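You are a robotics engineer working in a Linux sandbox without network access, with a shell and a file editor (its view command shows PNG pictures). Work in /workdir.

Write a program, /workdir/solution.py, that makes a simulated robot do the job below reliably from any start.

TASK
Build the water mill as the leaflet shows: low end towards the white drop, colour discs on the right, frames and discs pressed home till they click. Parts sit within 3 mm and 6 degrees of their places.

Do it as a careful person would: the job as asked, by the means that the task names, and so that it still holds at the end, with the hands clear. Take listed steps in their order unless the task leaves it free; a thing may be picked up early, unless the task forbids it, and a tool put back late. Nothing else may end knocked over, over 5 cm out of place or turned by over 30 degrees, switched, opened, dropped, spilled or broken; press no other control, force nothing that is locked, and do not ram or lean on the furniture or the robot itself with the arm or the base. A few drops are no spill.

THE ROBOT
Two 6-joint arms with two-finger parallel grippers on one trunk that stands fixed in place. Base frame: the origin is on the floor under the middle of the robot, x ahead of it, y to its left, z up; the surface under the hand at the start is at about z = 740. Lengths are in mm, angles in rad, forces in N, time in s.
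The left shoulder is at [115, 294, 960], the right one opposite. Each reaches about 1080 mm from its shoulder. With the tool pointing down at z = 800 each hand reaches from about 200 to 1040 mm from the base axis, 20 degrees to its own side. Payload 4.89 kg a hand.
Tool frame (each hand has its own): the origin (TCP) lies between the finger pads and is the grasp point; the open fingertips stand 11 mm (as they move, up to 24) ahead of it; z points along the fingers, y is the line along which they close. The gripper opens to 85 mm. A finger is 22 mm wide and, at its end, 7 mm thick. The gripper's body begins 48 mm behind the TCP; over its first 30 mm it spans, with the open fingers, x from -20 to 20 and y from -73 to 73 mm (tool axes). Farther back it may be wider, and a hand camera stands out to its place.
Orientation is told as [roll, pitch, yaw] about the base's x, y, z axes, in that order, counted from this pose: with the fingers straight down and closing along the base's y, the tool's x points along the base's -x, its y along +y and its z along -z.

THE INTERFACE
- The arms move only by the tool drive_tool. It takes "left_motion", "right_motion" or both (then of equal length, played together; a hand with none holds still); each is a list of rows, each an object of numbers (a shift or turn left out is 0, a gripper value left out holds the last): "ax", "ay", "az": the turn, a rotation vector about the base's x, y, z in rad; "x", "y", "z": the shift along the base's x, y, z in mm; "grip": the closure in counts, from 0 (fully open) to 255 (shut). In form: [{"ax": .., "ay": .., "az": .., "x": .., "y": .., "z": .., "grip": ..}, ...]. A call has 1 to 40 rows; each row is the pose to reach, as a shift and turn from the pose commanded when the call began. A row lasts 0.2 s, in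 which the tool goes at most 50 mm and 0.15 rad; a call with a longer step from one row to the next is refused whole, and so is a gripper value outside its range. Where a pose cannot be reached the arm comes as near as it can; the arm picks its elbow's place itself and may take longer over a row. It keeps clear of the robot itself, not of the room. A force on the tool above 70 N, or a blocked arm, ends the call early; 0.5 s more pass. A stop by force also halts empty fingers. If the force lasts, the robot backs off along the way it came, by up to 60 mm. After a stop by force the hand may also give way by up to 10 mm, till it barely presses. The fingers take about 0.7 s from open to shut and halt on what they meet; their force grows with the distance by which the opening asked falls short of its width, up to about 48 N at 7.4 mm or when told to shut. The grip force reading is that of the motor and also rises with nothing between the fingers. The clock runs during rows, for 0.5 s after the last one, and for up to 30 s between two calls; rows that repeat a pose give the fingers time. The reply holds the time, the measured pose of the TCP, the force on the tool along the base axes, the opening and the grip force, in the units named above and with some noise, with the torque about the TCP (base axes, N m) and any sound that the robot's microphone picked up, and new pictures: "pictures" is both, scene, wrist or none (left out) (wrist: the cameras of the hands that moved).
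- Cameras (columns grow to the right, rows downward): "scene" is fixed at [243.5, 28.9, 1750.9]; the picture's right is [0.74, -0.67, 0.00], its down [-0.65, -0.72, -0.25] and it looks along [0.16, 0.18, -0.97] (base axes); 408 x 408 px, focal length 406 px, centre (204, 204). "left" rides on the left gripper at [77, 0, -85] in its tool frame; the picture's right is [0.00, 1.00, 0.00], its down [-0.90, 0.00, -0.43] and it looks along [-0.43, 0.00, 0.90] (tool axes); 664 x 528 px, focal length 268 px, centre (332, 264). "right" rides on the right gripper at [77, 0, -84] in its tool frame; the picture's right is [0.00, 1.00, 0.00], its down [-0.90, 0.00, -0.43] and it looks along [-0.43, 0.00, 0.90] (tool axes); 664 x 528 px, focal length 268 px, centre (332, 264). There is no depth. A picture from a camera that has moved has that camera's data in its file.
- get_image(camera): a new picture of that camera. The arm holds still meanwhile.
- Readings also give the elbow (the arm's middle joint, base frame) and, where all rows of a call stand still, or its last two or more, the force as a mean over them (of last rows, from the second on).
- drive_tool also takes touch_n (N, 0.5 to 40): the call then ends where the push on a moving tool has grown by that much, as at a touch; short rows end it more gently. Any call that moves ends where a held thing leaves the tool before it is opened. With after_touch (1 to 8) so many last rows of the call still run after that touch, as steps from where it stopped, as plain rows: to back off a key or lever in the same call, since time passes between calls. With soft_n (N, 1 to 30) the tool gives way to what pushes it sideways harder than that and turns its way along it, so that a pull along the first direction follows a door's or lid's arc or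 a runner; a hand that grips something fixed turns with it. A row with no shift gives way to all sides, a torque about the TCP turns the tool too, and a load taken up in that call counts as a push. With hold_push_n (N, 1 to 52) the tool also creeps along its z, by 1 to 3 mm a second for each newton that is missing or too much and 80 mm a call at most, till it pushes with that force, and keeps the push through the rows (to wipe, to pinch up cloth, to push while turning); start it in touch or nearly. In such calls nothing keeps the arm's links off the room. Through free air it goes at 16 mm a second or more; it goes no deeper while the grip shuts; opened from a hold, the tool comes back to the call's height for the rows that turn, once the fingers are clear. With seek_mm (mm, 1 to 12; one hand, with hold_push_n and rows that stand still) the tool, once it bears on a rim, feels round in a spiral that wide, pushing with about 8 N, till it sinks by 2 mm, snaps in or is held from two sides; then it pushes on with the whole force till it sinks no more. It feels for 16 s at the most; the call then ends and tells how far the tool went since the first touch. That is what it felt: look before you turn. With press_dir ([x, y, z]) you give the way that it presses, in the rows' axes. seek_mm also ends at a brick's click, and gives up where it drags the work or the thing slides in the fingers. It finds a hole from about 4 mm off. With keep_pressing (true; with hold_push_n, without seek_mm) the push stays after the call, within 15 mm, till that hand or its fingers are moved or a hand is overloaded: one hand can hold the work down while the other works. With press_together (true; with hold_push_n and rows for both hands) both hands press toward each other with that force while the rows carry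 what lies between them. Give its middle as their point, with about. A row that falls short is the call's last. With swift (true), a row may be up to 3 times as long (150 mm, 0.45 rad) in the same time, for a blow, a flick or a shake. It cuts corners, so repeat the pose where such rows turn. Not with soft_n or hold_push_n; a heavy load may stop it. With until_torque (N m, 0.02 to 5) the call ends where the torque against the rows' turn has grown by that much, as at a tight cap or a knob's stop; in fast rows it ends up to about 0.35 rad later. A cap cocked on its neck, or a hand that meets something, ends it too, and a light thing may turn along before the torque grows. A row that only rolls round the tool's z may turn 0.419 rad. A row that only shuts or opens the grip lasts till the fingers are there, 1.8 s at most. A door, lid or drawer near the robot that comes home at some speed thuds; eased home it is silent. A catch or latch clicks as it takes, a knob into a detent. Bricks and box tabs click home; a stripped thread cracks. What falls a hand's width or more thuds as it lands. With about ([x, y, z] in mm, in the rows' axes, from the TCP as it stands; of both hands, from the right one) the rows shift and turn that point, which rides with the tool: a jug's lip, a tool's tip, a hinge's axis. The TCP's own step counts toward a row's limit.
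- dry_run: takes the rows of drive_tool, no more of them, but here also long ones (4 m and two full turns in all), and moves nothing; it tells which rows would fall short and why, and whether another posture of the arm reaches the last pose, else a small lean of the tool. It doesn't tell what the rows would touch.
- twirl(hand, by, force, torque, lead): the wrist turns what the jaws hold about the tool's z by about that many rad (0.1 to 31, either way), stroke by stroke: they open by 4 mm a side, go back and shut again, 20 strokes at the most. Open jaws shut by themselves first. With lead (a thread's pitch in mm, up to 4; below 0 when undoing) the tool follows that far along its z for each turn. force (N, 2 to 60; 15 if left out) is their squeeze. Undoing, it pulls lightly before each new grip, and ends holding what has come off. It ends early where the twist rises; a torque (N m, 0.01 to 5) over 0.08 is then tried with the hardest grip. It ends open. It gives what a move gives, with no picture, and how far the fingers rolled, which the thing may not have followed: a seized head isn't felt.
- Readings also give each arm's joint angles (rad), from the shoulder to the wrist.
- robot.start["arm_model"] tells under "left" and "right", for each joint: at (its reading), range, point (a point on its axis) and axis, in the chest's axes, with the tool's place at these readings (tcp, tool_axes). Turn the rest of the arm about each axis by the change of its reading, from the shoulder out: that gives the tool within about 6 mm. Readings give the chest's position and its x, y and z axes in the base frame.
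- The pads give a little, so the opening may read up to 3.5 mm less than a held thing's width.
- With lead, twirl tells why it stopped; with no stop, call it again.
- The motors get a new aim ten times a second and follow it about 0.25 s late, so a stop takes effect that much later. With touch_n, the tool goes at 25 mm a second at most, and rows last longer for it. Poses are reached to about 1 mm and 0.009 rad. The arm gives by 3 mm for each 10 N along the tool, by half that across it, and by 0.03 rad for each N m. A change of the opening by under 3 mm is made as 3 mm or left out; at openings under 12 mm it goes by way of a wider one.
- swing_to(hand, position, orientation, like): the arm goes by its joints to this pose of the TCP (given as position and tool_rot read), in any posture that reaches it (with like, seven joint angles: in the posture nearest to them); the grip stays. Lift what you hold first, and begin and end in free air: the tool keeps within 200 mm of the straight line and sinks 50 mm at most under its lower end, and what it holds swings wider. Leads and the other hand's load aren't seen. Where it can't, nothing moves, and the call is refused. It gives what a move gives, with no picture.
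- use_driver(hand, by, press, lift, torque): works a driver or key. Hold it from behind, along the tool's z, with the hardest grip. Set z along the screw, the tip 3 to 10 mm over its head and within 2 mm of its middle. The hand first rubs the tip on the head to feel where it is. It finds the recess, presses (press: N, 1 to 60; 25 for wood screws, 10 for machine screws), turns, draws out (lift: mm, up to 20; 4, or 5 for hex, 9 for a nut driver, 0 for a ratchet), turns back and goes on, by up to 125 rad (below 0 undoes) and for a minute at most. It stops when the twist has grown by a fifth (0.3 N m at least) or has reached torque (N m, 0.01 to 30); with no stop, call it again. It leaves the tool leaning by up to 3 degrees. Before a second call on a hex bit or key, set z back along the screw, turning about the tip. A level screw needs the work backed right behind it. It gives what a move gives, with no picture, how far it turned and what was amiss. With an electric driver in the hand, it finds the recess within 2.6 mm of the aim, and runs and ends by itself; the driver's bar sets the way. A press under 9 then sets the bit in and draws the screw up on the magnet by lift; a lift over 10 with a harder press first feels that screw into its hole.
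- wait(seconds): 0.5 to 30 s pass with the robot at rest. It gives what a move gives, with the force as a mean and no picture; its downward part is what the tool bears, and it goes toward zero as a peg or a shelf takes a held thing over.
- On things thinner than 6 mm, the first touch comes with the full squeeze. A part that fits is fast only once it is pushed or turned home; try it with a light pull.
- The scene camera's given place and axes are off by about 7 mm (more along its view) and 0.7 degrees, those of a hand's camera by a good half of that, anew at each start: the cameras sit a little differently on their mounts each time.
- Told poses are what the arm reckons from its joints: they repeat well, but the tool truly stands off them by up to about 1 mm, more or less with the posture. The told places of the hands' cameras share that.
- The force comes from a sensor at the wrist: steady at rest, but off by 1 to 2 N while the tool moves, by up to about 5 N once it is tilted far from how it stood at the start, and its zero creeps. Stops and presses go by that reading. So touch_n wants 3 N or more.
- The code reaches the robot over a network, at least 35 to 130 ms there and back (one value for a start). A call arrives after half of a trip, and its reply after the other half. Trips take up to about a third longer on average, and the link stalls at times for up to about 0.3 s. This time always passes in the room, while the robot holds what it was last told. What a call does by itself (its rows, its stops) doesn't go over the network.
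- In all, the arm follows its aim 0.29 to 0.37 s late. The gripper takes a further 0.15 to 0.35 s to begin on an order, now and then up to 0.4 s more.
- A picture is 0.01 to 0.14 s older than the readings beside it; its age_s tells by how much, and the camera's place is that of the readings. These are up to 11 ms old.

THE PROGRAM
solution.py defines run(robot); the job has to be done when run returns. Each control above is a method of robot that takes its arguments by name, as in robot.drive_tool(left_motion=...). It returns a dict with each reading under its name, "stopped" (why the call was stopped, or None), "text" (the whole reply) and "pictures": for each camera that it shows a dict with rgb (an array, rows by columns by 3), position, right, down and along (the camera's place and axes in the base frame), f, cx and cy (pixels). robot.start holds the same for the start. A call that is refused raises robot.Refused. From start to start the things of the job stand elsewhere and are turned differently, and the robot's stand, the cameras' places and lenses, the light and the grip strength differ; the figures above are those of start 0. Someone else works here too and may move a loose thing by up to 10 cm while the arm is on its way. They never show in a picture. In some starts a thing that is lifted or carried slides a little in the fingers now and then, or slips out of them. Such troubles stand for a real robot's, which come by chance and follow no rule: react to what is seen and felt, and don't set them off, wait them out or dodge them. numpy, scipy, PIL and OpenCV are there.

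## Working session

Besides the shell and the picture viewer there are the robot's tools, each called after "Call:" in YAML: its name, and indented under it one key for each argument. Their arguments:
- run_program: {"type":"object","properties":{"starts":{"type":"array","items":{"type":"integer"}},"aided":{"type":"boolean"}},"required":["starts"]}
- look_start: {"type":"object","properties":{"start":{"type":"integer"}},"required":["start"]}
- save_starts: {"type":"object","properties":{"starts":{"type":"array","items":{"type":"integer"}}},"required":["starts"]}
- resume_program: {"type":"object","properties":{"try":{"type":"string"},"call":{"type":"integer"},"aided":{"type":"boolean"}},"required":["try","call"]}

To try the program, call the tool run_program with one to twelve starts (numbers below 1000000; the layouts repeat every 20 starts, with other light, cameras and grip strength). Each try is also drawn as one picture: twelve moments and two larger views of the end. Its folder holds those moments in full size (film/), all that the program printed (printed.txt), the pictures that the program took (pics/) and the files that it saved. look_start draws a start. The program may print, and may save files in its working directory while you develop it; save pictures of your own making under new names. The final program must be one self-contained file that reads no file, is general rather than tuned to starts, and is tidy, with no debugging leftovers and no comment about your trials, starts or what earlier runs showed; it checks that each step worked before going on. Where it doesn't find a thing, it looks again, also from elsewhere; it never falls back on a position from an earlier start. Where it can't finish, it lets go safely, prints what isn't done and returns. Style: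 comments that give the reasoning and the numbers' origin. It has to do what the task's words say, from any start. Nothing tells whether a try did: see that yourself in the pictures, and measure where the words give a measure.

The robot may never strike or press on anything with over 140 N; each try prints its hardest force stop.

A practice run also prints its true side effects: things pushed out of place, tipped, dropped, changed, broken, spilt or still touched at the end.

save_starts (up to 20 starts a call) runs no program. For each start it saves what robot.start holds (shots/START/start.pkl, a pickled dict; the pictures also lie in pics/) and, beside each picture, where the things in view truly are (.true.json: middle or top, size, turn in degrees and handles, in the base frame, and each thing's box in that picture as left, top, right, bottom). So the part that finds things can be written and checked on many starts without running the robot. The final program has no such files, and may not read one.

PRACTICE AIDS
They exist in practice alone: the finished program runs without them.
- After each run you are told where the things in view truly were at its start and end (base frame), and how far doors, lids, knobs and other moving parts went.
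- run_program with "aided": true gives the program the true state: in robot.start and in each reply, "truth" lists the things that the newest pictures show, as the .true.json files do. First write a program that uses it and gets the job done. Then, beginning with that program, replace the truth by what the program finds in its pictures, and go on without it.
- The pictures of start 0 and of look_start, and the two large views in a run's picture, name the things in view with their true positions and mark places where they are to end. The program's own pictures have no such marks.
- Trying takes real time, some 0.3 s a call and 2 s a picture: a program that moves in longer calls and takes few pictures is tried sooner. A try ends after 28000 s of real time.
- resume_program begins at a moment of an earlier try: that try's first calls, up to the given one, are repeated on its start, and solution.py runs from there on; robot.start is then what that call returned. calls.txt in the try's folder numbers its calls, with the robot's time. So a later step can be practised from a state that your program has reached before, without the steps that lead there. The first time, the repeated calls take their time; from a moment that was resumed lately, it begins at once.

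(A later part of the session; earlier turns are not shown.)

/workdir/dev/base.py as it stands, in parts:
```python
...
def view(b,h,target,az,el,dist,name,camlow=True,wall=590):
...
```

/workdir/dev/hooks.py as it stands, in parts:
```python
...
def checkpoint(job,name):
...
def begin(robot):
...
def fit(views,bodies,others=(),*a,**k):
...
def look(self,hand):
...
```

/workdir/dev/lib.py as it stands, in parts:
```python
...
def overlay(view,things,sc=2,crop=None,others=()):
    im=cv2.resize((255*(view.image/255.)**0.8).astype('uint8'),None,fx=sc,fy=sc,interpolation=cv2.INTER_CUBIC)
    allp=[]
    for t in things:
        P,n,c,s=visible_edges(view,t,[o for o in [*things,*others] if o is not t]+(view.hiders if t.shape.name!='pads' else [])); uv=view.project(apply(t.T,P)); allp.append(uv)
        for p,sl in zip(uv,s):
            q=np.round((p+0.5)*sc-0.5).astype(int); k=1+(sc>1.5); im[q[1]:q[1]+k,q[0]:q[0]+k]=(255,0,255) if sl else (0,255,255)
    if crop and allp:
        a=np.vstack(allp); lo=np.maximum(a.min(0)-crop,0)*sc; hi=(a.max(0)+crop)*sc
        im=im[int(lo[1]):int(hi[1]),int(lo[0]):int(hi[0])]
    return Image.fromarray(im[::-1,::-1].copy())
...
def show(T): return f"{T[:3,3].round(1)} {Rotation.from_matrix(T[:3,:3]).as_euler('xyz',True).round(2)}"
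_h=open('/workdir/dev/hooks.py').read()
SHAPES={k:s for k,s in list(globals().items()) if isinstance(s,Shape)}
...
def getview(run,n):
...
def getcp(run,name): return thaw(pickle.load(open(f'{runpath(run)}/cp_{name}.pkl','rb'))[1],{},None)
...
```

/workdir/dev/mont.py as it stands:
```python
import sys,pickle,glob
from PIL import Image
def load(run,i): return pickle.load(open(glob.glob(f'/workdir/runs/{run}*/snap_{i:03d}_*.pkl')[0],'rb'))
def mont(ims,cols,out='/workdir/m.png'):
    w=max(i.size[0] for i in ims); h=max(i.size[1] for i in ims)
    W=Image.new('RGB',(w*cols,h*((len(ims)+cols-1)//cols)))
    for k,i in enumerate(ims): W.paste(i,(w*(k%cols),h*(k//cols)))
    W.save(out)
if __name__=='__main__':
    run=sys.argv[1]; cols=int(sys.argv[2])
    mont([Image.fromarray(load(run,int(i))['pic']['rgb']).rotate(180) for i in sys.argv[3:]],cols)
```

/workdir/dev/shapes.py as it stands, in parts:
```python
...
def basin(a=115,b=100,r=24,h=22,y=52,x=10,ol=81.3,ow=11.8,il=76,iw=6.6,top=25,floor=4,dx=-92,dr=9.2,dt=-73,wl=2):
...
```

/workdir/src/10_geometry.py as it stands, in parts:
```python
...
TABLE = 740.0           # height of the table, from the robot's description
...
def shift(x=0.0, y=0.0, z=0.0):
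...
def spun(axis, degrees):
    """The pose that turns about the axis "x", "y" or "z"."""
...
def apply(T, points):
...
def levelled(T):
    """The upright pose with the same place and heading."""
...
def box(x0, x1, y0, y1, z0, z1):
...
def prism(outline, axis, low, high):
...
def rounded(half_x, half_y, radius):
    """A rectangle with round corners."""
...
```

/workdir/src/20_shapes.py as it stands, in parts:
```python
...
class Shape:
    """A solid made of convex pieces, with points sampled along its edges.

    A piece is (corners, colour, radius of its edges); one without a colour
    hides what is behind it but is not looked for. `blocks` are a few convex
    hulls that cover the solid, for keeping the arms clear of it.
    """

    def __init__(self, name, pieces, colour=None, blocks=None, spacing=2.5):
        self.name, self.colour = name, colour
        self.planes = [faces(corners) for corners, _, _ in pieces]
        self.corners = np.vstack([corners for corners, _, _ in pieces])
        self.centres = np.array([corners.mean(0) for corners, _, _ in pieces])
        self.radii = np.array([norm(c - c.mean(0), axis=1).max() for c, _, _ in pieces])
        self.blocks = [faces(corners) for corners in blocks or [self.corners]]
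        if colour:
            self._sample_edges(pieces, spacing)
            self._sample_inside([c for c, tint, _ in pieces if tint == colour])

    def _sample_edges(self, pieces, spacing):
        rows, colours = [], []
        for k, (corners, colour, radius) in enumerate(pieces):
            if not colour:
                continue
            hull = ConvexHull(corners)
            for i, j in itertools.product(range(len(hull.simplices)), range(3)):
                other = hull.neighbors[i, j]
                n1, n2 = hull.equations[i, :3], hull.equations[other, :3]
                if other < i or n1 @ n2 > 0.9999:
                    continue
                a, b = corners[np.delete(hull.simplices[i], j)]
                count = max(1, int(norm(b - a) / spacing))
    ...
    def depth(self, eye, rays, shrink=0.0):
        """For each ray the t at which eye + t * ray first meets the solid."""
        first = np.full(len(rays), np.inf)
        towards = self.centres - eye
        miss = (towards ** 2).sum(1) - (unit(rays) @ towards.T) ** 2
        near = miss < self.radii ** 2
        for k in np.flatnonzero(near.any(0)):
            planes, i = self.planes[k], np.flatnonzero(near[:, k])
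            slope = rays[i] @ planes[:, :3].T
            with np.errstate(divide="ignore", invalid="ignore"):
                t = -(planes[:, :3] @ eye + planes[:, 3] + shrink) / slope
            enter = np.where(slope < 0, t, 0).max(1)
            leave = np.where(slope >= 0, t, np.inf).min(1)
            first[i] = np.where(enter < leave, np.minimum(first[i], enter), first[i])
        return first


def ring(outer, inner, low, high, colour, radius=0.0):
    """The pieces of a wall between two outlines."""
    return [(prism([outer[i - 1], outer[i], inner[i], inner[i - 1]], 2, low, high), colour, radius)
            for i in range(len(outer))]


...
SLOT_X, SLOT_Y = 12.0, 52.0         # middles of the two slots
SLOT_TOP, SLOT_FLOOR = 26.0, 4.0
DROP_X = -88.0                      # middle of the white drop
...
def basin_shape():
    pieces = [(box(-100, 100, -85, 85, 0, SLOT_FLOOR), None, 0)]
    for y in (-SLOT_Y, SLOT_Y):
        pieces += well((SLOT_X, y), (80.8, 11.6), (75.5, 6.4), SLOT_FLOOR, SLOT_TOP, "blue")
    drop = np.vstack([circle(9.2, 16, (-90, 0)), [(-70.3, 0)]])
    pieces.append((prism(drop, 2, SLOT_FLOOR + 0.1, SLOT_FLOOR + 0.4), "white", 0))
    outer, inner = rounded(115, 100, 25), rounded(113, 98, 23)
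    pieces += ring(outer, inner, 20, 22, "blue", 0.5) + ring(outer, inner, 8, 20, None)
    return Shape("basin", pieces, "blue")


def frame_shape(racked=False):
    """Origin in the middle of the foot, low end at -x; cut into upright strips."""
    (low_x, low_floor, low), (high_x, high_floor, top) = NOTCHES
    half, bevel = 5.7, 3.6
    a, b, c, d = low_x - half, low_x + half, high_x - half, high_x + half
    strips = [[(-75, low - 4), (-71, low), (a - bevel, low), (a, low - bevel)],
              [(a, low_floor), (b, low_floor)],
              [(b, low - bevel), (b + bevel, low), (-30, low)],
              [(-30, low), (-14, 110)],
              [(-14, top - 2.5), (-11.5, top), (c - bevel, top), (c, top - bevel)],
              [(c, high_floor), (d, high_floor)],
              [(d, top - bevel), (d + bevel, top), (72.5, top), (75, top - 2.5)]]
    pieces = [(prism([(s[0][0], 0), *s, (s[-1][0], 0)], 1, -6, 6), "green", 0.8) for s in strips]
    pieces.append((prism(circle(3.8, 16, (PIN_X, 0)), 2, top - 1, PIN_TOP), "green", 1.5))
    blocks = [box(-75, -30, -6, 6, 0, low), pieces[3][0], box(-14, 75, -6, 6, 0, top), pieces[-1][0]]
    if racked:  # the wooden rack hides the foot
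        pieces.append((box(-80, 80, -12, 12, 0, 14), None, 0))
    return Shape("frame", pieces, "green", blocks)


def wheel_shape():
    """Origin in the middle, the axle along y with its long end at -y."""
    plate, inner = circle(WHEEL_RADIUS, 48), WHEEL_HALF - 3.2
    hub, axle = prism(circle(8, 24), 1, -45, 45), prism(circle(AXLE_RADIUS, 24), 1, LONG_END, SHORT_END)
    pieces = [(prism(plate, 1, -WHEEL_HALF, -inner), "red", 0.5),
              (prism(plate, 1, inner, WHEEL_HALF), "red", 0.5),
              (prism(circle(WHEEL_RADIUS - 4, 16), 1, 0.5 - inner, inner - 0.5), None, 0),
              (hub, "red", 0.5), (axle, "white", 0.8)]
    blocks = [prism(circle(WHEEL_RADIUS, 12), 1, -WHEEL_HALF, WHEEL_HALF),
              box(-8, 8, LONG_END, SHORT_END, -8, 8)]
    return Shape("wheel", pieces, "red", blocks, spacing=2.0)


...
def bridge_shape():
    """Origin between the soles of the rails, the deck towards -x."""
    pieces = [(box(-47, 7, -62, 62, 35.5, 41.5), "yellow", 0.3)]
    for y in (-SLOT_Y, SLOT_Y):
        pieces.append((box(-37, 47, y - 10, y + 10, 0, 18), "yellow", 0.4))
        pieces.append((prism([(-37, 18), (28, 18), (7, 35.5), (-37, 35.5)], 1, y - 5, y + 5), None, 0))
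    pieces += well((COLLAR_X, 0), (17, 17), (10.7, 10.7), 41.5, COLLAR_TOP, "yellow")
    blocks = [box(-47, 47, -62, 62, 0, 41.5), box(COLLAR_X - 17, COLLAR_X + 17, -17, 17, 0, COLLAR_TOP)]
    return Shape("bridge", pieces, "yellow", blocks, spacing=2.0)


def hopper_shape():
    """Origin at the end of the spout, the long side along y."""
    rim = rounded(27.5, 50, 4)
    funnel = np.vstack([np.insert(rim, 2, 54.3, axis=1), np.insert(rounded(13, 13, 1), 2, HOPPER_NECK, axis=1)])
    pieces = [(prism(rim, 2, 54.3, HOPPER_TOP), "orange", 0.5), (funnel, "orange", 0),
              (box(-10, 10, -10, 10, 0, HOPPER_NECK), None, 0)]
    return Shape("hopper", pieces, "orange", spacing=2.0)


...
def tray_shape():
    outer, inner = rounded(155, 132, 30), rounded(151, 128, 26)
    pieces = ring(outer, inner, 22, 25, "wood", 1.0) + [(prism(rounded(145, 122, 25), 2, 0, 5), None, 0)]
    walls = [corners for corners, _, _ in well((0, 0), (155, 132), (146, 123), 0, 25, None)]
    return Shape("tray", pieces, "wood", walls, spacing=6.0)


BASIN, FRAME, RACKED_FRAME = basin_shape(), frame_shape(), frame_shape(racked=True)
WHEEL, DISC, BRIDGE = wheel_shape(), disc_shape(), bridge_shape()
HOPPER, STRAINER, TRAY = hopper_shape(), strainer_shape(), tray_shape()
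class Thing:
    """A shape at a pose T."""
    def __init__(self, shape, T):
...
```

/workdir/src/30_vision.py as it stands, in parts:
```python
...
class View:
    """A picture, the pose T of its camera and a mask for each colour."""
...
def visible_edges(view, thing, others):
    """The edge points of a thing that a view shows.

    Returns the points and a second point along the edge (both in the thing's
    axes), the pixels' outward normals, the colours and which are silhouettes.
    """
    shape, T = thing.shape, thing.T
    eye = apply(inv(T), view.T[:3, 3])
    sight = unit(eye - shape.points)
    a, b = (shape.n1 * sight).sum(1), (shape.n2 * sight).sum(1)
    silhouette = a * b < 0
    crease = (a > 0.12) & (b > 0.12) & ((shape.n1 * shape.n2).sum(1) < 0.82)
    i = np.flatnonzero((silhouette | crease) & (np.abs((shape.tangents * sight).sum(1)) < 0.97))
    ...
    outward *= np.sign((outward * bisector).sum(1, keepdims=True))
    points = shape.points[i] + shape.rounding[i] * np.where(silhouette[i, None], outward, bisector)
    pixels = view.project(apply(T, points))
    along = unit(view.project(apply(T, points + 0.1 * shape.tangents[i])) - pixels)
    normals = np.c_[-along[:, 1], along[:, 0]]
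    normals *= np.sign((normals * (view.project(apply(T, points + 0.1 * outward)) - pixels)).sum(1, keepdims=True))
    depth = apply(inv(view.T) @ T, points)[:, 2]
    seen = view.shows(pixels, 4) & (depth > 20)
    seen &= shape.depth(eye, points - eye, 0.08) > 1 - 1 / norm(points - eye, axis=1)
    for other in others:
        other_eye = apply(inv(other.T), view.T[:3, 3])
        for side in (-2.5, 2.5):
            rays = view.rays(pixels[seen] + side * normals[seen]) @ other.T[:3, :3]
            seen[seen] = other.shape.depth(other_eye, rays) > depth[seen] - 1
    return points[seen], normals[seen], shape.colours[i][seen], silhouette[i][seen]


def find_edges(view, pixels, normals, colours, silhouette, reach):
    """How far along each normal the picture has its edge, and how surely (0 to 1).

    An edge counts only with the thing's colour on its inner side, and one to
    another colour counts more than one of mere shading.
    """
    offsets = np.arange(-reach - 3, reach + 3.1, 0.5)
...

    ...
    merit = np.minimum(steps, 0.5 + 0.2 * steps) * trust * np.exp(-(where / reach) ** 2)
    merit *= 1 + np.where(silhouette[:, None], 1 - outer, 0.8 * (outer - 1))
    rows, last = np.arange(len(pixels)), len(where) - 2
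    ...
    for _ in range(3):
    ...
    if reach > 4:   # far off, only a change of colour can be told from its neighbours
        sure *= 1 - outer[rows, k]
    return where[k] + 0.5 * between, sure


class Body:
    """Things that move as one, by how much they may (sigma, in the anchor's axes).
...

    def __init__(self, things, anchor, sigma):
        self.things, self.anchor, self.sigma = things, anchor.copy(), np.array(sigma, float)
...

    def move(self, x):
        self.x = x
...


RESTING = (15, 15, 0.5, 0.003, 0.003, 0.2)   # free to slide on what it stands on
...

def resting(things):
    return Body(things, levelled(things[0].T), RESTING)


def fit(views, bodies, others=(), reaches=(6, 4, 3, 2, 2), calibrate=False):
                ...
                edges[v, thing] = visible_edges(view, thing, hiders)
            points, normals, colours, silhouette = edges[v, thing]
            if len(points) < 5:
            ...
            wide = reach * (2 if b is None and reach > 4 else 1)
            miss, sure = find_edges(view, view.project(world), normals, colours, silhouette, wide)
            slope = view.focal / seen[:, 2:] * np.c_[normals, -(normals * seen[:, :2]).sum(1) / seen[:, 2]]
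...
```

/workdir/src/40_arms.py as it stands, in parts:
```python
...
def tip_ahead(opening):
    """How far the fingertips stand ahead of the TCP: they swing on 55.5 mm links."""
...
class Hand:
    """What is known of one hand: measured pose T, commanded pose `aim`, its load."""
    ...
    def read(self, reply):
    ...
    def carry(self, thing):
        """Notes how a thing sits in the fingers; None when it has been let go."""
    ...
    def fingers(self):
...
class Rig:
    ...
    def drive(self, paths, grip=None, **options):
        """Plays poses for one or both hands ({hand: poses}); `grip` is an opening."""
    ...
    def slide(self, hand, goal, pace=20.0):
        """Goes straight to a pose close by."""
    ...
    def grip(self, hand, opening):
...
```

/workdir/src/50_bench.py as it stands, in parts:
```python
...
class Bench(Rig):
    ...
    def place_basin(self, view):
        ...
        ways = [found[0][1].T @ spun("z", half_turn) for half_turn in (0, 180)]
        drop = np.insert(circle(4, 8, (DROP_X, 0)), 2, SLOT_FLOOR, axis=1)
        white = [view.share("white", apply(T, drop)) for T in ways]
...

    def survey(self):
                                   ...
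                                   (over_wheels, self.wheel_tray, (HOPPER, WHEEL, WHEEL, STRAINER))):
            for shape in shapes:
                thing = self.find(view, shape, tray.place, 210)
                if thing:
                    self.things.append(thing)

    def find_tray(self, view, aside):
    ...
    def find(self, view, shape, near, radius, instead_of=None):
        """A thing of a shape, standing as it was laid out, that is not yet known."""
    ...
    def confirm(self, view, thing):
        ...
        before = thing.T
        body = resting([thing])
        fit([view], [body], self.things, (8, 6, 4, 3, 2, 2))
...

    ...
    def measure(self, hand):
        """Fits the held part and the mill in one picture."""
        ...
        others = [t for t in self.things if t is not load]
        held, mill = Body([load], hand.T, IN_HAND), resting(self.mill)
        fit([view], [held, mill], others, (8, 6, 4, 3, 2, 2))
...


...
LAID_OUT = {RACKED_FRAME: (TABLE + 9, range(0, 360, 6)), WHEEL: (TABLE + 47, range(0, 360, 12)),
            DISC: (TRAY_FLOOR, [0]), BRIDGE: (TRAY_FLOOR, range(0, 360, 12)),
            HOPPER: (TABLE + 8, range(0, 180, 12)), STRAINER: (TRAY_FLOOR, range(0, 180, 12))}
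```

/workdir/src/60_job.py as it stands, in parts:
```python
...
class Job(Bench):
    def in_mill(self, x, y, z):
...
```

Call:
run_program:
  starts: [0]

```text
start 0: the program ran to its end; ended at 50 s after 35 calls; force stops 0; side effects: mill frame2 is still touched; picture: runs/007_start0/film.png
truly, at the start (base frame, mm): mill basin middle [511.0, 165.0, 753.0], turned -91.0 degrees; paddle wheel middle [603.0, -105.0, 787.0], turned 93.0 degrees; paddle wheel middle [503.0, -104.0, 787.0], turned 93.0 degrees; yellow bridge middle [536.0, 365.0, 773.0], turned 4.0 degrees; orange hopper middle [408.0, -29.0, 784.0], turned -91.0 degrees; hopper strainer middle [408.0, -159.0, 763.0], turned -88.0 degrees; side frame middle [529.0, 521.0, 836.0], turned -86.0 degrees; colour disc middle [389.0, 476.0, 753.0], turned -61.0 degrees; side frame middle [532.0, 464.0, 836.0], turned -86.0 degrees; colour disc middle [396.0, 376.0, 753.0], turned -36.0 degrees; frame tray middle [488.0, 426.0, 752.0], turned -86.0 degrees; wheel tray middle [512.0, -96.0, 753.0], turned -91.0 degrees; water mill leaflet middle [824.0, 190.0, 873.0], turned -92.0 degrees
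truly, at the end (base frame, mm): mill basin middle [512.0, 165.0, 753.0], turned -91.0 degrees; paddle wheel middle [603.0, -105.0, 787.0], turned 93.0 degrees; paddle wheel middle [503.0, -104.0, 787.0], turned 93.0 degrees; yellow bridge middle [537.0, 365.0, 773.0], turned 4.0 degrees; orange hopper middle [408.0, -29.0, 784.0], turned -91.0 degrees; hopper strainer middle [408.0, -159.0, 763.0], turned -88.0 degrees; side frame middle [529.0, 521.0, 836.0], turned -86.0 degrees; colour disc middle [390.0, 476.0, 753.0], turned -61.0 degrees; side frame middle [525.0, 216.0, 836.0], turned -91.0 degrees; colour disc middle [396.0, 376.0, 753.0], turned -36.0 degrees; frame tray middle [488.0, 426.0, 752.0], turned -86.0 degrees; mini oven door middle [527.0, -561.0, 1053.0], turned to -0.0 degrees (shut 0.0, open 88.0); water mill leaflet middle [824.0, 190.0, 873.0], turned -92.0 degrees; wheel tray middle [512.0, -96.0, 753.0], turned -91.0 degrees
truly, parts that move: mini oven door turns from 0 (shut) to 88 (open) degrees: -0 at the start, -0 to -0 on the way, -0 at the end
fit frame sup 0.55 n 125 dx [ 0.69 -2.46  0.05] [ 0.05 -0.03  4.66] -> [533.3 468.9 749.3] [ 0.01 -0.07  0.58]
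#18 t25.8 l 2r  p[532.4, 457.2, 955.3] F[1.0, 2.0, 0.6] M[-0.26, 0.11, 0.1] o30.4  
#19 t28.4 l 8r {'touch_n': 8} p[532.2, 457.2, 923.2] F[1.1, 1.5, 1.2] M[-0.22, 0.16, 0.15] o30.4 stopped in row 8 (left hand): the force on the tool changed by as much as was asked; the commanded pose now li 
#20 t29.9 l 4r  p[532.7, 457.0, 965.0] F[1.0, 1.6, 0.9] M[-0.23, 0.08, 0.08] o30.4  
#22 t31.2 l 2r g164  p[532.7, 457.0, 965.0] F[0.8, 1.4, 0.8] M[-0.23, 0.06, 0.07] o30.4  
#23 look left
   fit frame sup 0.94 n 215 dx [ 2.27 -3.21 -0.04] [-0.06 -0.12  3.07] -> [535.6 465.7 749.3] [-0.05 -0.19  3.64]
#24 t32.6 l 2r  p[534.4, 454.0, 954.8] F[1.1, 2.1, 0.7] M[-0.3, 0.11, 0.11] o30.4  
#25 t34.8 l 7r {'touch_n': 8} p[535.0, 453.4, 921.0] F[0.1, 1.0, 3.8] M[-0.19, 0.09, 0.14] o30.4  
#26 t36.4 l 2r g255  p[535.0, 453.7, 920.5] F[-0.2, 0.8, 1.4] M[-0.29, 0.18, 0.18] o26.4  
#27 t38.4 l 6r  p[534.8, 453.9, 964.8] F[0.9, 1.9, -1.3] M[-0.2, 0.09, 0.07] o26.4  
#29 t41.9 l 13r  p[524.8, 205.5, 956.2] F[1.2, 1.1, -0.3] M[-0.16, 0.13, 0.1] o26.4  
True
#30 look left
   fit frame sup 0.92 n 236 dx [-7.64 -0.43  4.09] [-0.44  2.91  0.02] -> [524.9 217.  785.6] [-3.07  0.41 -0.54]
   fit basin sup 0.99 n 170 dx [ 0.58 -0.27  0.02] [ 0.02 -0.06 -0.12] -> [513.1 165.3 739. ] [ 0.05 -0.18 -0.83]
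#31 t43.3 l 2r  p[524.0, 196.6, 938.8] F[0.4, 2.1, 0.0] M[-0.32, 0.04, 0.05] o26.4  
#32 look left
   fit frame sup 0.90 n 231 dx [-0.39 -0.17  0.37] [-0.09  0.3   0.1 ] -> [525.5 216.8 768.9] [-0.34  0.08 -1.01]
   fit basin sup 0.96 n 170 dx [-0.12  0.16 -0.12] [-0.02 -0.06  0.01] -> [513.  165.5 738.8] [ 0.03 -0.23 -0.82]
== checkpoint over after call 32
   rel [-0.2 -0.5 26. ] [-0.34  0.08 -0.19]
#33 t44.8 l 2r  p[524.3, 196.2, 936.1] F[1.4, 1.4, 0.4] M[-0.27, 0.15, 0.13] o26.4  
   rel [ 1.1 -0.1 23.4] [-0.05 -0.28 -0.19]
#34 t49.6 l 24r {'touch_n': 5} p[524.3, 196.3, 919.0] F[0.8, 1.4, 1.4] M[-0.19, 0.06, 0.07] o26.4 stopped in row 21 (left hand): the force on the tool changed by as much as was asked; the commanded pose now l 
   rel [1.1 0.2 6.4] [ 0.01 -0.28 -0.19]
#35 look left
   fit frame sup 0.89 n 168 dx [ 0.82 -0.25 -0.71] [-0.15 -0.29 -0.19] -> [527.  217.3 749.4] [ 0.3  -0.27 -0.77]
   fit basin sup 0.97 n 181 dx [ 0.91 -0.32  0.1 ] [-0.04 -0.05 -0.31] -> [513.9 165.2 738.9] [-0.01 -0.28 -1.13]
   rel [0.1 0.4 6.4] [ 0.3  -0.27  0.36]
== checkpoint touch after call 35
```

```bash
cd /workdir; python3 -c "
from PIL import Image; import sys; sys.path.insert(0,'dev'); from mont import mont
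mont([Image.open(f'runs/007_start0/fit_{n:03d}.jpg').crop((330,150,1030,1000)).resize((490,595)) for n in (23,30,35)],3)"
cat > dev/x2.py <<'E'
def run(robot):
    j=begin(robot); h=j.left; f=h.load
    goal=lambda: j.in_mill(SLOT_X,SLOT_Y,SLOT_FLOOR)@inv(h.hold)
    rel=lambda: print('   rel',show(inv(j.in_mill(SLOT_X,SLOT_Y,SLOT_FLOOR))@f.T))
    A=h.aim
    for k in range(1,9):
        r=j.drive({h:[shift(z=-2*k)@A]*2}); rel(); print('   ',[l for l in r['text'].split('\n') if 'sound' in l or 'click' in l or 'hear' in l],[k for k in r if 'left' not in k and 'right' not in k])
        if abs(h.force[2])>45: break
    j.measure(h); rel()
    j.drive({h:[A]*2}); rel()
    j.grip(h,30.4); h.carry(None)
    j.slide(h,shift(z=40)@h.aim)
    v=j.look(h); fit([v],[resting([j.basin]),Body([f],f.T,(3,3,3,.03,.03,.03))]); rel()
    checkpoint(j,'in')
E
python3 dev/build.py dev/x2.py 'runs/007*/cp_touch.pkl'
```

```text
resume after call 35
```

Call:
resume_program:
  try: "007_start0"
  call: 35

```text
start 0: the program ran to its end; ended at 64 s after 13 calls; force stops 0; side effects: none; picture: runs/008_start0/film.png
truly, at the start (base frame, mm): mill basin middle [511.0, 165.0, 753.0], turned -91.0 degrees; paddle wheel middle [603.0, -105.0, 787.0], turned 93.0 degrees; paddle wheel middle [503.0, -104.0, 787.0], turned 93.0 degrees; yellow bridge middle [536.0, 365.0, 773.0], turned 4.0 degrees; orange hopper middle [408.0, -29.0, 784.0], turned -91.0 degrees; hopper strainer middle [408.0, -159.0, 763.0], turned -88.0 degrees; side frame middle [529.0, 521.0, 836.0], turned -86.0 degrees; colour disc middle [389.0, 476.0, 753.0], turned -61.0 degrees; side frame middle [532.0, 464.0, 836.0], turned -86.0 degrees; colour disc middle [396.0, 376.0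, 753.0], turned -36.0 degrees; frame tray middle [488.0, 426.0, 752.0], turned -86.0 degrees; wheel tray middle [512.0, -96.0, 753.0], turned -91.0 degrees; water mill leaflet middle [824.0, 190.0, 873.0], turned -92.0 degrees
truly, at the end (base frame, mm): mill basin middle [512.0, 164.0, 753.0], turned -91.0 degrees; paddle wheel middle [603.0, -105.0, 787.0], turned 93.0 degrees; paddle wheel middle [503.0, -104.0, 787.0], turned 93.0 degrees; yellow bridge middle [537.0, 365.0, 773.0], turned 4.0 degrees; orange hopper middle [408.0, -29.0, 784.0], turned -91.0 degrees; hopper strainer middle [408.0, -159.0, 763.0], turned -88.0 degrees; side frame middle [529.0, 521.0, 836.0], turned -86.0 degrees; colour disc middle [390.0, 476.0, 753.0], turned -61.0 degrees; side frame middle [525.0, 216.0, 835.0], turned -92.0 degrees; colour disc middle [396.0, 376.0, 753.0], turned -36.0 degrees; mini oven door middle [527.0, -561.0, 1053.0], turned to -0.0 degrees (shut 0.0, open 88.0); water mill leaflet middle [824.0, 190.0, 873.0], turned -92.0 degrees; frame tray middle [488.0, 426.0, 752.0], turned -86.0 degrees; wheel tray middle [512.0, -96.0, 753.0], turned -91.0 degrees
truly, parts that move: mini oven door turns from 0 (shut) to 88 (open) degrees: -0 at the start, -0 to -0 on the way, -0 at the end
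0.12, 0.07] o26.4  
   rel [0.5 0.4 6.2] [ 0.42 -0.27  0.36]
    [] ['stopped', 'text', 't', 'chest position', 'chest axes', 'pictures']
#37 t52.1 l 2r  p[524.7, 195.4, 918.6] F[-0.4, 1.0, 11.3] M[-0.01, 0.17, 0.09] o26.4  
   rel [0.5 0.5 6.1] [ 0.64 -0.27  0.36]
    [] ['stopped', 'text', 't', 'chest position', 'chest axes', 'pictures']
#38 t53.2 l 2r  p[524.3, 195.9, 917.7] F[-1.7, 3.8, 15.4] M[-0.1, -0.02, 0.1] o26.4  {'heard': 'snap'}
   rel [0.2 0.7 5.2] [ 0.53 -0.32  0.44]
    ['heard: snap'] ['stopped', 'text', 't', 'chest position', 'chest axes', 'heard', 'pictures']
#39 t54.4 l 2r  p[524.3, 195.9, 917.6] F[-3.1, 4.3, 20.5] M[0.0, 0.04, 0.14] o26.4  
   rel [0.3 1.2 5.2] [ 0.7  -0.36  0.4 ]
    [] ['stopped', 'text', 't', 'chest position', 'chest axes', 'pictures']
#40 t55.6 l 2r  p[524.4, 195.8, 917.5] F[-4.4, 4.7, 25.6] M[0.13, 0.03, 0.14] o26.4  
   rel [0.6 1.7 5.2] [ 0.93 -0.4   0.37]
    [] ['stopped', 'text', 't', 'chest position', 'chest axes', 'pictures']
#41 t56.8 l 2r  p[524.4, 195.7, 917.4] F[-5.6, 5.6, 30.8] M[0.22, 0.04, 0.18] o26.4  
   rel [0.5 2.5 5.2] [ 1.22 -0.4   0.48]
    [] ['stopped', 'text', 't', 'chest position', 'chest axes', 'pictures']
#42 t58.0 l 2r  p[524.4, 195.7, 917.4] F[-6.1, 6.1, 33.7] M[0.25, 0.06, 0.17] o26.4  
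   rel [0.8 2.8 5.2] [ 1.33 -0.49  0.41]
    [] ['stopped', 'text', 't', 'chest position', 'chest axes', 'pictures']
#43 t59.1 l 2r  p[524.4, 195.6, 917.3] F[-7.3, 6.7, 38.7] M[0.39, 0.03, 0.19] o26.4  
   rel [0.9 3.4 5.2] [ 1.56 -0.53  0.42]
    [] ['stopped', 'text', 't', 'chest position', 'chest axes', 'pictures']
#44 look left
   fit frame sup 0.89 n 168 dx [-0.74  0.04 -0.09] [-0.31  1.44  0.08] -> [526.9 216.6 748.1] [ 0.12 -0.24 -0.58]
   fit basin sup 0.97 n 172 dx [-0.   -0.51 -0.05] [-0.   -0.04  0.01] -> [513.9 164.7 738.9] [-0.01 -0.32 -1.12]
   rel [0.  0.2 5.2] [ 0.12 -0.24  0.55]
#45 t60.6 l 2r  p[524.6, 196.0, 917.7] F[1.4, 1.7, -1.6] M[-0.1, -0.09, 0.12] o26.4  
   rel [-0.4 -2.8  5.2] [-1.02 -0.02  0.56]
#46 t62.2 l 2r g164  p[524.6, 196.1, 918.9] F[0.8, 1.0, 0.5] M[-0.14, 0.06, 0.08] o30.4  
#47 t63.6 l 3r  p[524.3, 196.4, 958.5] F[1.2, 1.7, 0.3] M[-0.21, 0.1, 0.1] o30.4  
#48 look left
   fit basin sup 0.96 n 157 dx [ 0.37 -0.09  0.01] [ 0.04  0.03 -0.23] -> [514.3 164.6 738.9] [ 0.03 -0.29 -1.35]
   fit frame sup 0.92 n 209 dx [ 2.05  3.61 -1.07] [ 1.1  -0.62 -0.62] -> [527.3 216.1 748. ] [-0.33 -0.25 -1.26]
   rel [-0.1 -0.2  5.1] [-0.33 -0.25  0.09]
== checkpoint in after call 48
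```

View /workdir/m.png

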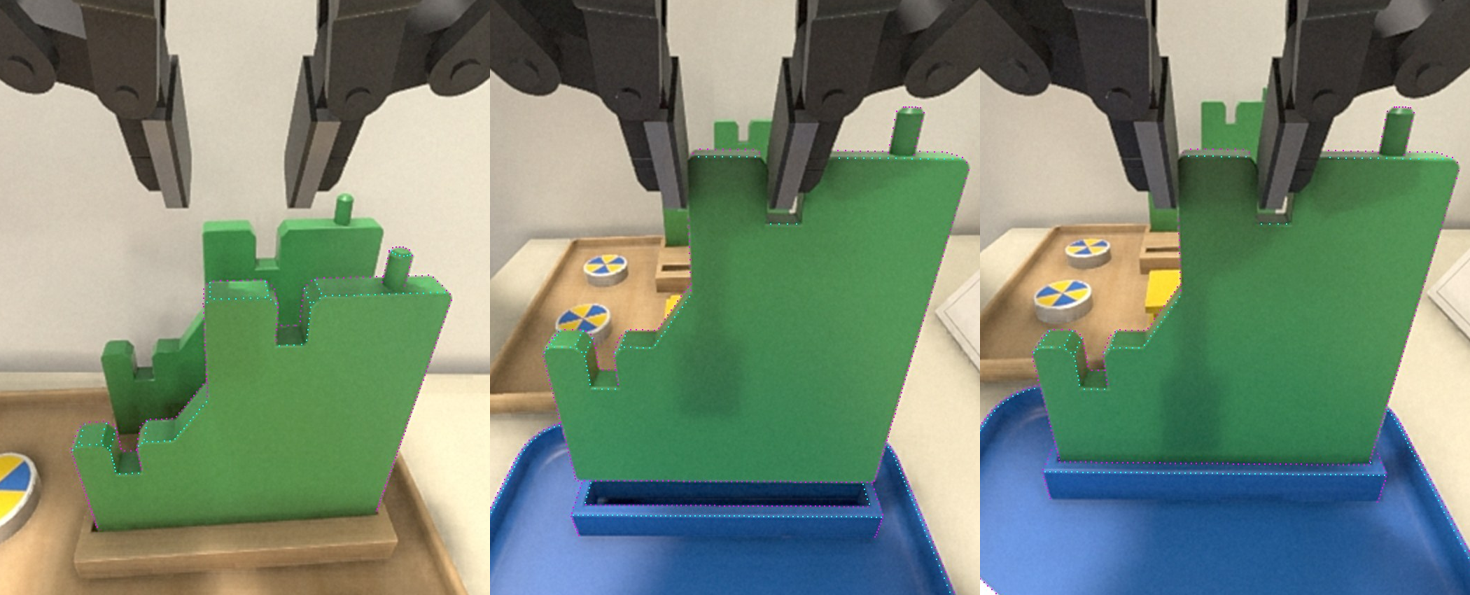

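```bash
cd /workdir; cat > dev/t6.py <<'E'
from lib import *
for n in (32,35):
    v,j,h=getview(7,n); T=inv(h.hold)@shift(z=tip_ahead(26.4)); print(show(T), 'depth of corner',-(np.array([0,-6,158])-T[:3,3])@T[:3,2])
j=getcp(7,'surveyed'); print(show(j.left.mount))
for t in j.things: print(t.shape.name,show(t.T))
# run 005: held frame
fx=pickle.load(open('dev/fix0.pkl','rb'))
for i in(2,3,4,6):
    d=load('005',i); hh=Hand('left',{**d['state'],'pictures':{'left':d['pic']}}); v=View(d['pic'],j.left.cast,fx['left']); v.hiders=[hh.fingers()]
    f=Thing(RACKED_FRAME if i<5 else FRAME,shift(532.7,465.4,749)@spun('z',3.7) if i<5 else hh.T@hold)
    b=Body([f],f.T,(5,5,1,.05,.01,.05)); fit([v],[b],reaches=(14,12,10,8,6,4,3,2,2)); hold=inv(hh.T)@f.T
    T=inv(hold)@shift(z=tip_ahead(26.4)); print(i,round(b.support,2),show(f.T),show(T),'depth',-(np.array([0,-6,158])-T[:3,3])@T[:3,2])
E
python3 dev/t6.py
```

```text
[ -1.2  -5.9 150.8] [-179.89   37.97  -89.84] depth of corner 5.788558936391399
[ -1.4  -6.3 150.9] [-179.72   38.27  -89.71] depth of corner 5.391334439651535
[ 1.5 -1.8 10.2] [ 0.27 -0.23 -0.3 ]
basin [512.5 165.6 738.9] [ 0.03 -0.12 -0.7 ]
tray [489.6 424.5 737.4] [0.09 0.01 3.82]
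tray [515.2 -94.9 737.8] [ 0.5   0.21 -0.44]
frame [532.8 471.4 749.2] [-0.04 -0.03 -4.09]
frame [529.8 522.2 748.7] [-0.01 -0.07  4.03]
bridge [538.1 366.4 745. ] [-0.09 -0.09 93.7 ]
disc [397.2 376.1 745. ] [-0.   -0.    6.51]
disc [390.4 475.4 745. ] [ 0.   -0.01  5.56]
hopper [409.7 -28.3 747.4] [ 0.05  0.07 -0.69]
wheel [506.8 -94.8 786.2] [ 0.18 -0.   -0.18]
wheel [607.7 -96.  786.1] [ 0.16 -0.    0.07]
strainer [ 410.7 -158.   745.3] [-0.07 -0.01  2.68]
2 0.96 [533.9 465.9 748.7] [ 0.14 -0.28  3.52] [ -1.7   2.4 190.6] [179.65  34.86 -89.93] depth -21.90333925034356
3 0.99 [535.  466.1 749.2] [-1.88 -0.09  3.49] [ -3.1  -3.7 149.8] [-179.98   37.    -89.76] depth 7.888918239741236
4 0.98 [533.4 466.1 749.2] [-1.85 -0.27  3.56] [ -1.   -3.9 150.2] [179.79  36.86 -89.96] depth 7.553591359852204
6 0.85 [520.5 231.7 860. ] [-2.07 -0.24  3.71] [ -0.7  -3.7 150.3] [179.83  36.96 -90.03] depth 7.5610083122306175
```

```bash
cd /workdir; python3 - <<'E'
s=open('src/20_shapes.py').read()
s=s.replace('''    A piece is (corners, colour, radius of its edges); one without a colour
    hides what is behind it but is not looked for.''','''    A piece is (corners, colour, radius of its edges); one without a radius
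    hides what is behind it, but its edges are not looked for.''')
s=s.replace('''        self.corners = np.vstack(''','''        self.tints = np.array([tint for _, tint, _ in pieces] + ["nothing"])
        self.corners = np.vstack(''')
s=s.replace("[c for c, tint, _ in pieces if tint == colour]","[c for c, tint, radius in pieces if tint == colour and radius is not None]")
s=s.replace('''            if not colour:
                continue''','''            if radius is None:
                continue''')
s=s.replace('''        """For each ray the t at which eye + t * ray first meets the solid."""
        first = np.full(len(rays), np.inf)''','''        """For each ray the t at which eye + t * ray first meets the solid, and its colour there."""
        first, piece = np.full(len(rays), np.inf), np.full(len(rays), -1)''')
s=s.replace('''            first[i] = np.where(enter < leave, np.minimum(first[i], enter), first[i])
        return first''','''            hit = (enter < leave) & (enter < first[i])
            first[i[hit]], piece[i[hit]] = enter[hit], k
        return first, self.tints[piece]''')
s=s.replace("SLOT_TOP, SLOT_FLOOR = 26.0, 4.0","BASIN_FLOOR, SLOT_FLOOR, SLOT_TOP = 3.0, 8.0, 25.0")
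s=s.replace('box(-100, 100, -85, 85, 0, SLOT_FLOOR), None, 0)','prism(rounded(113, 98, 23), 2, 0, BASIN_FLOOR), "blue", None)')
s=s.replace('(75.5, 6.4), SLOT_FLOOR, SLOT_TOP','(75.5, 6.4), BASIN_FLOOR, SLOT_TOP').replace("SLOT_FLOOR + 0.1, SLOT_FLOOR + 0.4","BASIN_FLOOR + 0.1, BASIN_FLOOR + 0.4")
s=s.replace('ring(outer, inner, 20, 22, "blue", 0.5) + ring(outer, inner, 8, 20, None)','ring(outer, inner, 19, 21, "blue", 0.5) + ring(outer, inner, BASIN_FLOOR, 19, "blue", None)')
s=s.replace('def ring(outer, inner, low, high, colour, radius=0.0)','def ring(outer, inner, low, high, colour, radius)')
s=s.replace('box(-80, 80, -12, 12, 0, 14), None, 0)','box(-80, 80, -12, 12, 0, 14), "wood", None)')
s=s.replace('inner - 0.5), None, 0)','inner - 0.5), "red", None)').replace('y - 5, y + 5), None, 0)','y - 5, y + 5), "yellow", None)').replace('HOPPER_NECK), None, 0)','HOPPER_NECK), "orange", None)')
s=s.replace('ring(outer, inner, 22, 25, "wood", 1.0) + [(prism(rounded(145, 122, 25), 2, 0, 5), None, 0)]','ring(outer, inner, 20, 23, "wood", 1.0) + [(prism(inner, 2, 0, 5), "wood", None)]').replace("0, 25, None)]",'0, 25, "wood")]')
open('src/20_shapes.py','w').write(s)
s=open('src/40_arms.py').read()
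s=s.replace(', None, 0)',', "dark", None)')
open('src/40_arms.py','w').write(s)
s=open('src/30_vision.py').read()
a=s.index('    seen &= shape.depth('); b=s.index('def find_edges')
s=s[:a]+'''    seen &= shape.depth(eye, points - eye, 0.08)[0] > 1 - 1 / norm(points - eye, axis=1)
    points, pixels, normals, depth = points[seen], pixels[seen], normals[seen], depth[seen]
    colours, silhouette = shape.colours[i][seen], silhouette[i][seen]
    seen, border = np.ones(len(points), bool), silhouette.copy()
    for other, side in itertools.product([thing, *others], (-2.5, 2.5)):
        rays = view.rays(pixels + side * normals) @ other.T[:3, :3]
        behind, tint = other.shape.depth(apply(inv(other.T), view.T[:3, 3]), rays)
        if other is not thing:
            seen &= behind > depth - 1
        if side > 0:
            border &= tint != colours
    return points[seen], normals[seen], colours[seen], silhouette[seen], border[seen]


'''+s[b:]
s=s.replace('''    Returns the points and a second point along the edge (both in the thing's
    axes), the pixels' outward normals, the colours and which are silhouettes.''','''    Returns the points (in the thing's axes), their outward normals in the
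    picture, their colours, which of them are silhouettes, and which of those
    stand against another colour.''')
s=s.replace("def find_edges(view, pixels, normals, colours, silhouette, reach):","def find_edges(view, pixels, normals, colours, border, reach):")
s=s.replace("np.where(silhouette[:, None], 1 - outer, 0.8 * (outer - 1))","np.where(border[:, None], 1 - outer, 0.5 * (outer - 1))")
s=s.replace("sure *= 1 - outer[rows, k]","sure *= border * (1 - outer[rows, k])")
s=s.replace("points, normals, colours, silhouette = edges","points, normals, colours, silhouette, border = edges").replace("normals, colours, silhouette, wide)","normals, colours, border, wide)")
a=s.index('    def __init__(self, things, anchor, sigma)'); b=s.index('    def move(')
s=s.replace('''def resting(things):
    return Body(things, levelled(things[0].T), RESTING)
''','''def resting(things, height):
    """Things that stand level, the first at a known height, and may have slid."""
    level = levelled(things[0].T)
    level[2, 3] = height
    change = level @ inv(things[0].T)
    for thing in things:
        thing.T = change @ thing.T
    return Body(things, level, RESTING)
''')
open('src/30_vision.py','w').write(s)
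s=open('src/50_bench.py').read()
s=s.replace("2, SLOT_FLOOR, axis=1","2, BASIN_FLOOR, axis=1").replace("resting([thing])","resting([thing], LAID_OUT[thing.shape][0])").replace("resting(self.mill)","resting(self.mill, TABLE)")
s=s.replace('''            for shape in shapes:
                thing = self.find(view, shape, tray.place, 210)
                if thing:
                    self.things.append(thing)
''','''            bodies = []
            for shape in shapes:
                thing = self.find(view, shape, tray.place, 210)
                if thing:
                    self.things.append(thing)
                    bodies.append(resting([thing], LAID_OUT[shape][0]))
            # Now that it is known what hides what, all fit better.
            fit([view], bodies, self.things, (10, 8, 6, 6, 4, 3, 2))
''')
open('src/50_bench.py','w').write(s)
for f in('dev/hooks.py','dev/lib.py'):
    s=open(f).read(); s=s.replace("P,n,c,s=vis","P,n,c,_,s=vis"); open(f,'w').write(s)
E
cat > dev/t4.py <<'E'
from lib import *
vs=[getview(6,n)[0] for n in (6,9,12,15)]; _,j,h=getview(6,15)
body = Body([j.basin], j.basin.T, (15, 15, .4, 0.002, 0.002, 0.1)); t0=time.time()
m = fit(vs, [body], reaches=(14, 10, 8, 6, 6, 4, 3, 2, 2), calibrate=True); print(time.time()-t0)
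print(show(m),show(j.basin.T),body.support)
for v in vs: v.mount=m; v.T=v.told@m
v=vs[-1]
j.frame_tray=j.find_tray(v,265); print(show(j.frame_tray.T)); B=[]
for sh in (RACKED_FRAME,RACKED_FRAME,BRIDGE,DISC,DISC):
    t0=time.time(); t=j.find(v,sh,j.frame_tray.place,210); print(sh.name,t and show(t.T),round(time.time()-t0,1))
    if t: j.things.append(t); B.append(resting([t],LAID_OUT[sh][0]))
fit([v],B,j.things,(10,8,6,6,4,3,2))
for b in B: print(b.support,show(b.things[0].T))
overlay(v,j.things,3).crop((600,400,1400,1150)).save('m.png')
E
python3 dev/t4.py
```

```text
0.6463720798492432
[ 1.5 -1.8 10.4] [ 0.28 -0.24 -0.27] [512.7 165.7 739.8] [ 0.02 -0.12 -0.73] 0.9297716501507971
[489.  425.9 738.3] [ 0.03 -0.16  4.39]
frame [532.8 474.3 749.6] [-0.05  0.11 -8.57] 1.2
frame None 0.9
bridge [538.  366.5 745.1] [-0.06 -0.1  93.7 ] 0.7
disc [397.1 376.5 744.9] [-0.   -0.01  0.58] 0.2
disc [390.2 475.9 745. ] [ 0.   -0.01 -1.3 ] 0.2
0.717391304347826 [532.7 471.6 749.3] [-0.05  0.02 -4.32]
0.9636871508379888 [537.9 366.3 745.1] [-0.05 -0.09 93.67]
0.8545454545454545 [397.2 376.  744.9] [-0.   -0.01 -2.82]
0.8 [390.6 475.  745. ] [ 0.01 -0.   -2.31]
```

View /workdir/m.png

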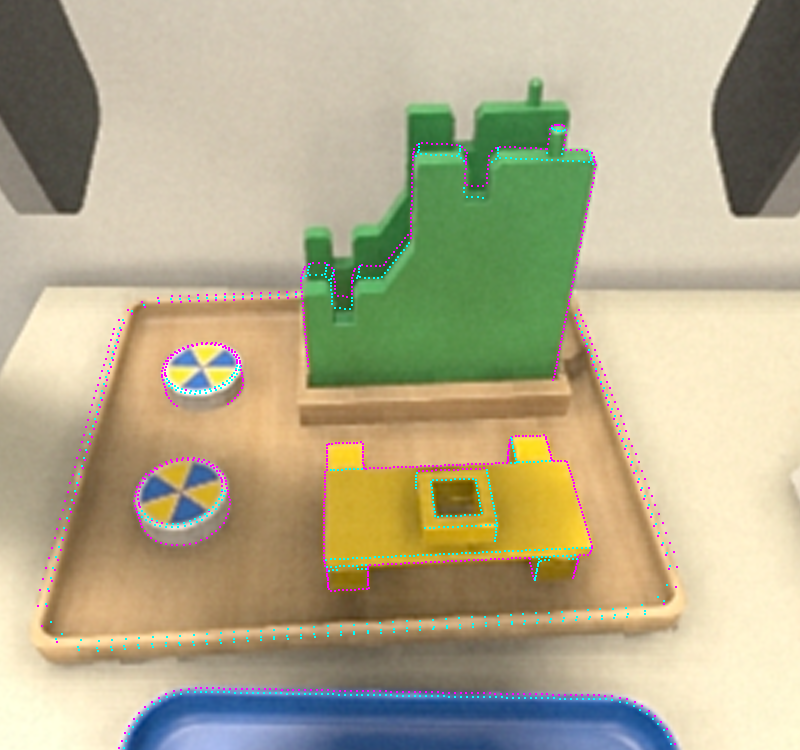

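```bash
cd /workdir; cat > dev/t7.py <<'E'
from lib import *
j=getcp(7,'surveyed'); m=j.left.mount
vs=[getview(7,n)[0] for n in (5,8,11,14)]
for v in vs: v.mount=m; v.T=v.told@m
res=[]
for a,b,h,r in itertools.product((148,150,152),(126,128,130),(18,21,24),(12,)):
    outer, inner = rounded(a, b, r), rounded(a-5, b-5, r-5)
    S=Shape('tray',ring(outer, inner, 0, h, "wood", 1.5) + [(prism(inner, 2, 0, 5), "wood", None)],'wood',spacing=6)
    B=[Body([Thing(S,shift(x,y,740)@spun('z',w))],shift(x,y,740),(5,5,.1,.001,.001,.1)) for x,y,w in((489,426,4),(513,-96,-1))]
    for v in vs: v.T=v.told@m
    fit(vs,B,[t for t in j.things if t.shape is not TRAY],(6,4,3,2)); res.append((round(B[0].support+B[1].support,2),a,b,h,r))
print(sorted(res)[::-1][:6])
E
ls runs/007_start0/view*; python3 dev/t7.py
```

```text
runs/007_start0/view_005.pkl
runs/007_start0/view_008.pkl
runs/007_start0/view_011.pkl
runs/007_start0/view_014.pkl
runs/007_start0/view_017.pkl
runs/007_start0/view_023.pkl
runs/007_start0/view_030.pkl
runs/007_start0/view_032.pkl
runs/007_start0/view_035.pkl
[(np.float64(1.67), 150, 128, 18, 12), (np.float64(1.59), 152, 128, 18, 12), (np.float64(1.59), 150, 126, 18, 12), (np.float64(1.54), 148, 128, 18, 12), (np.float64(1.5), 148, 126, 18, 12), (np.float64(1.49), 152, 126, 18, 12)]
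```

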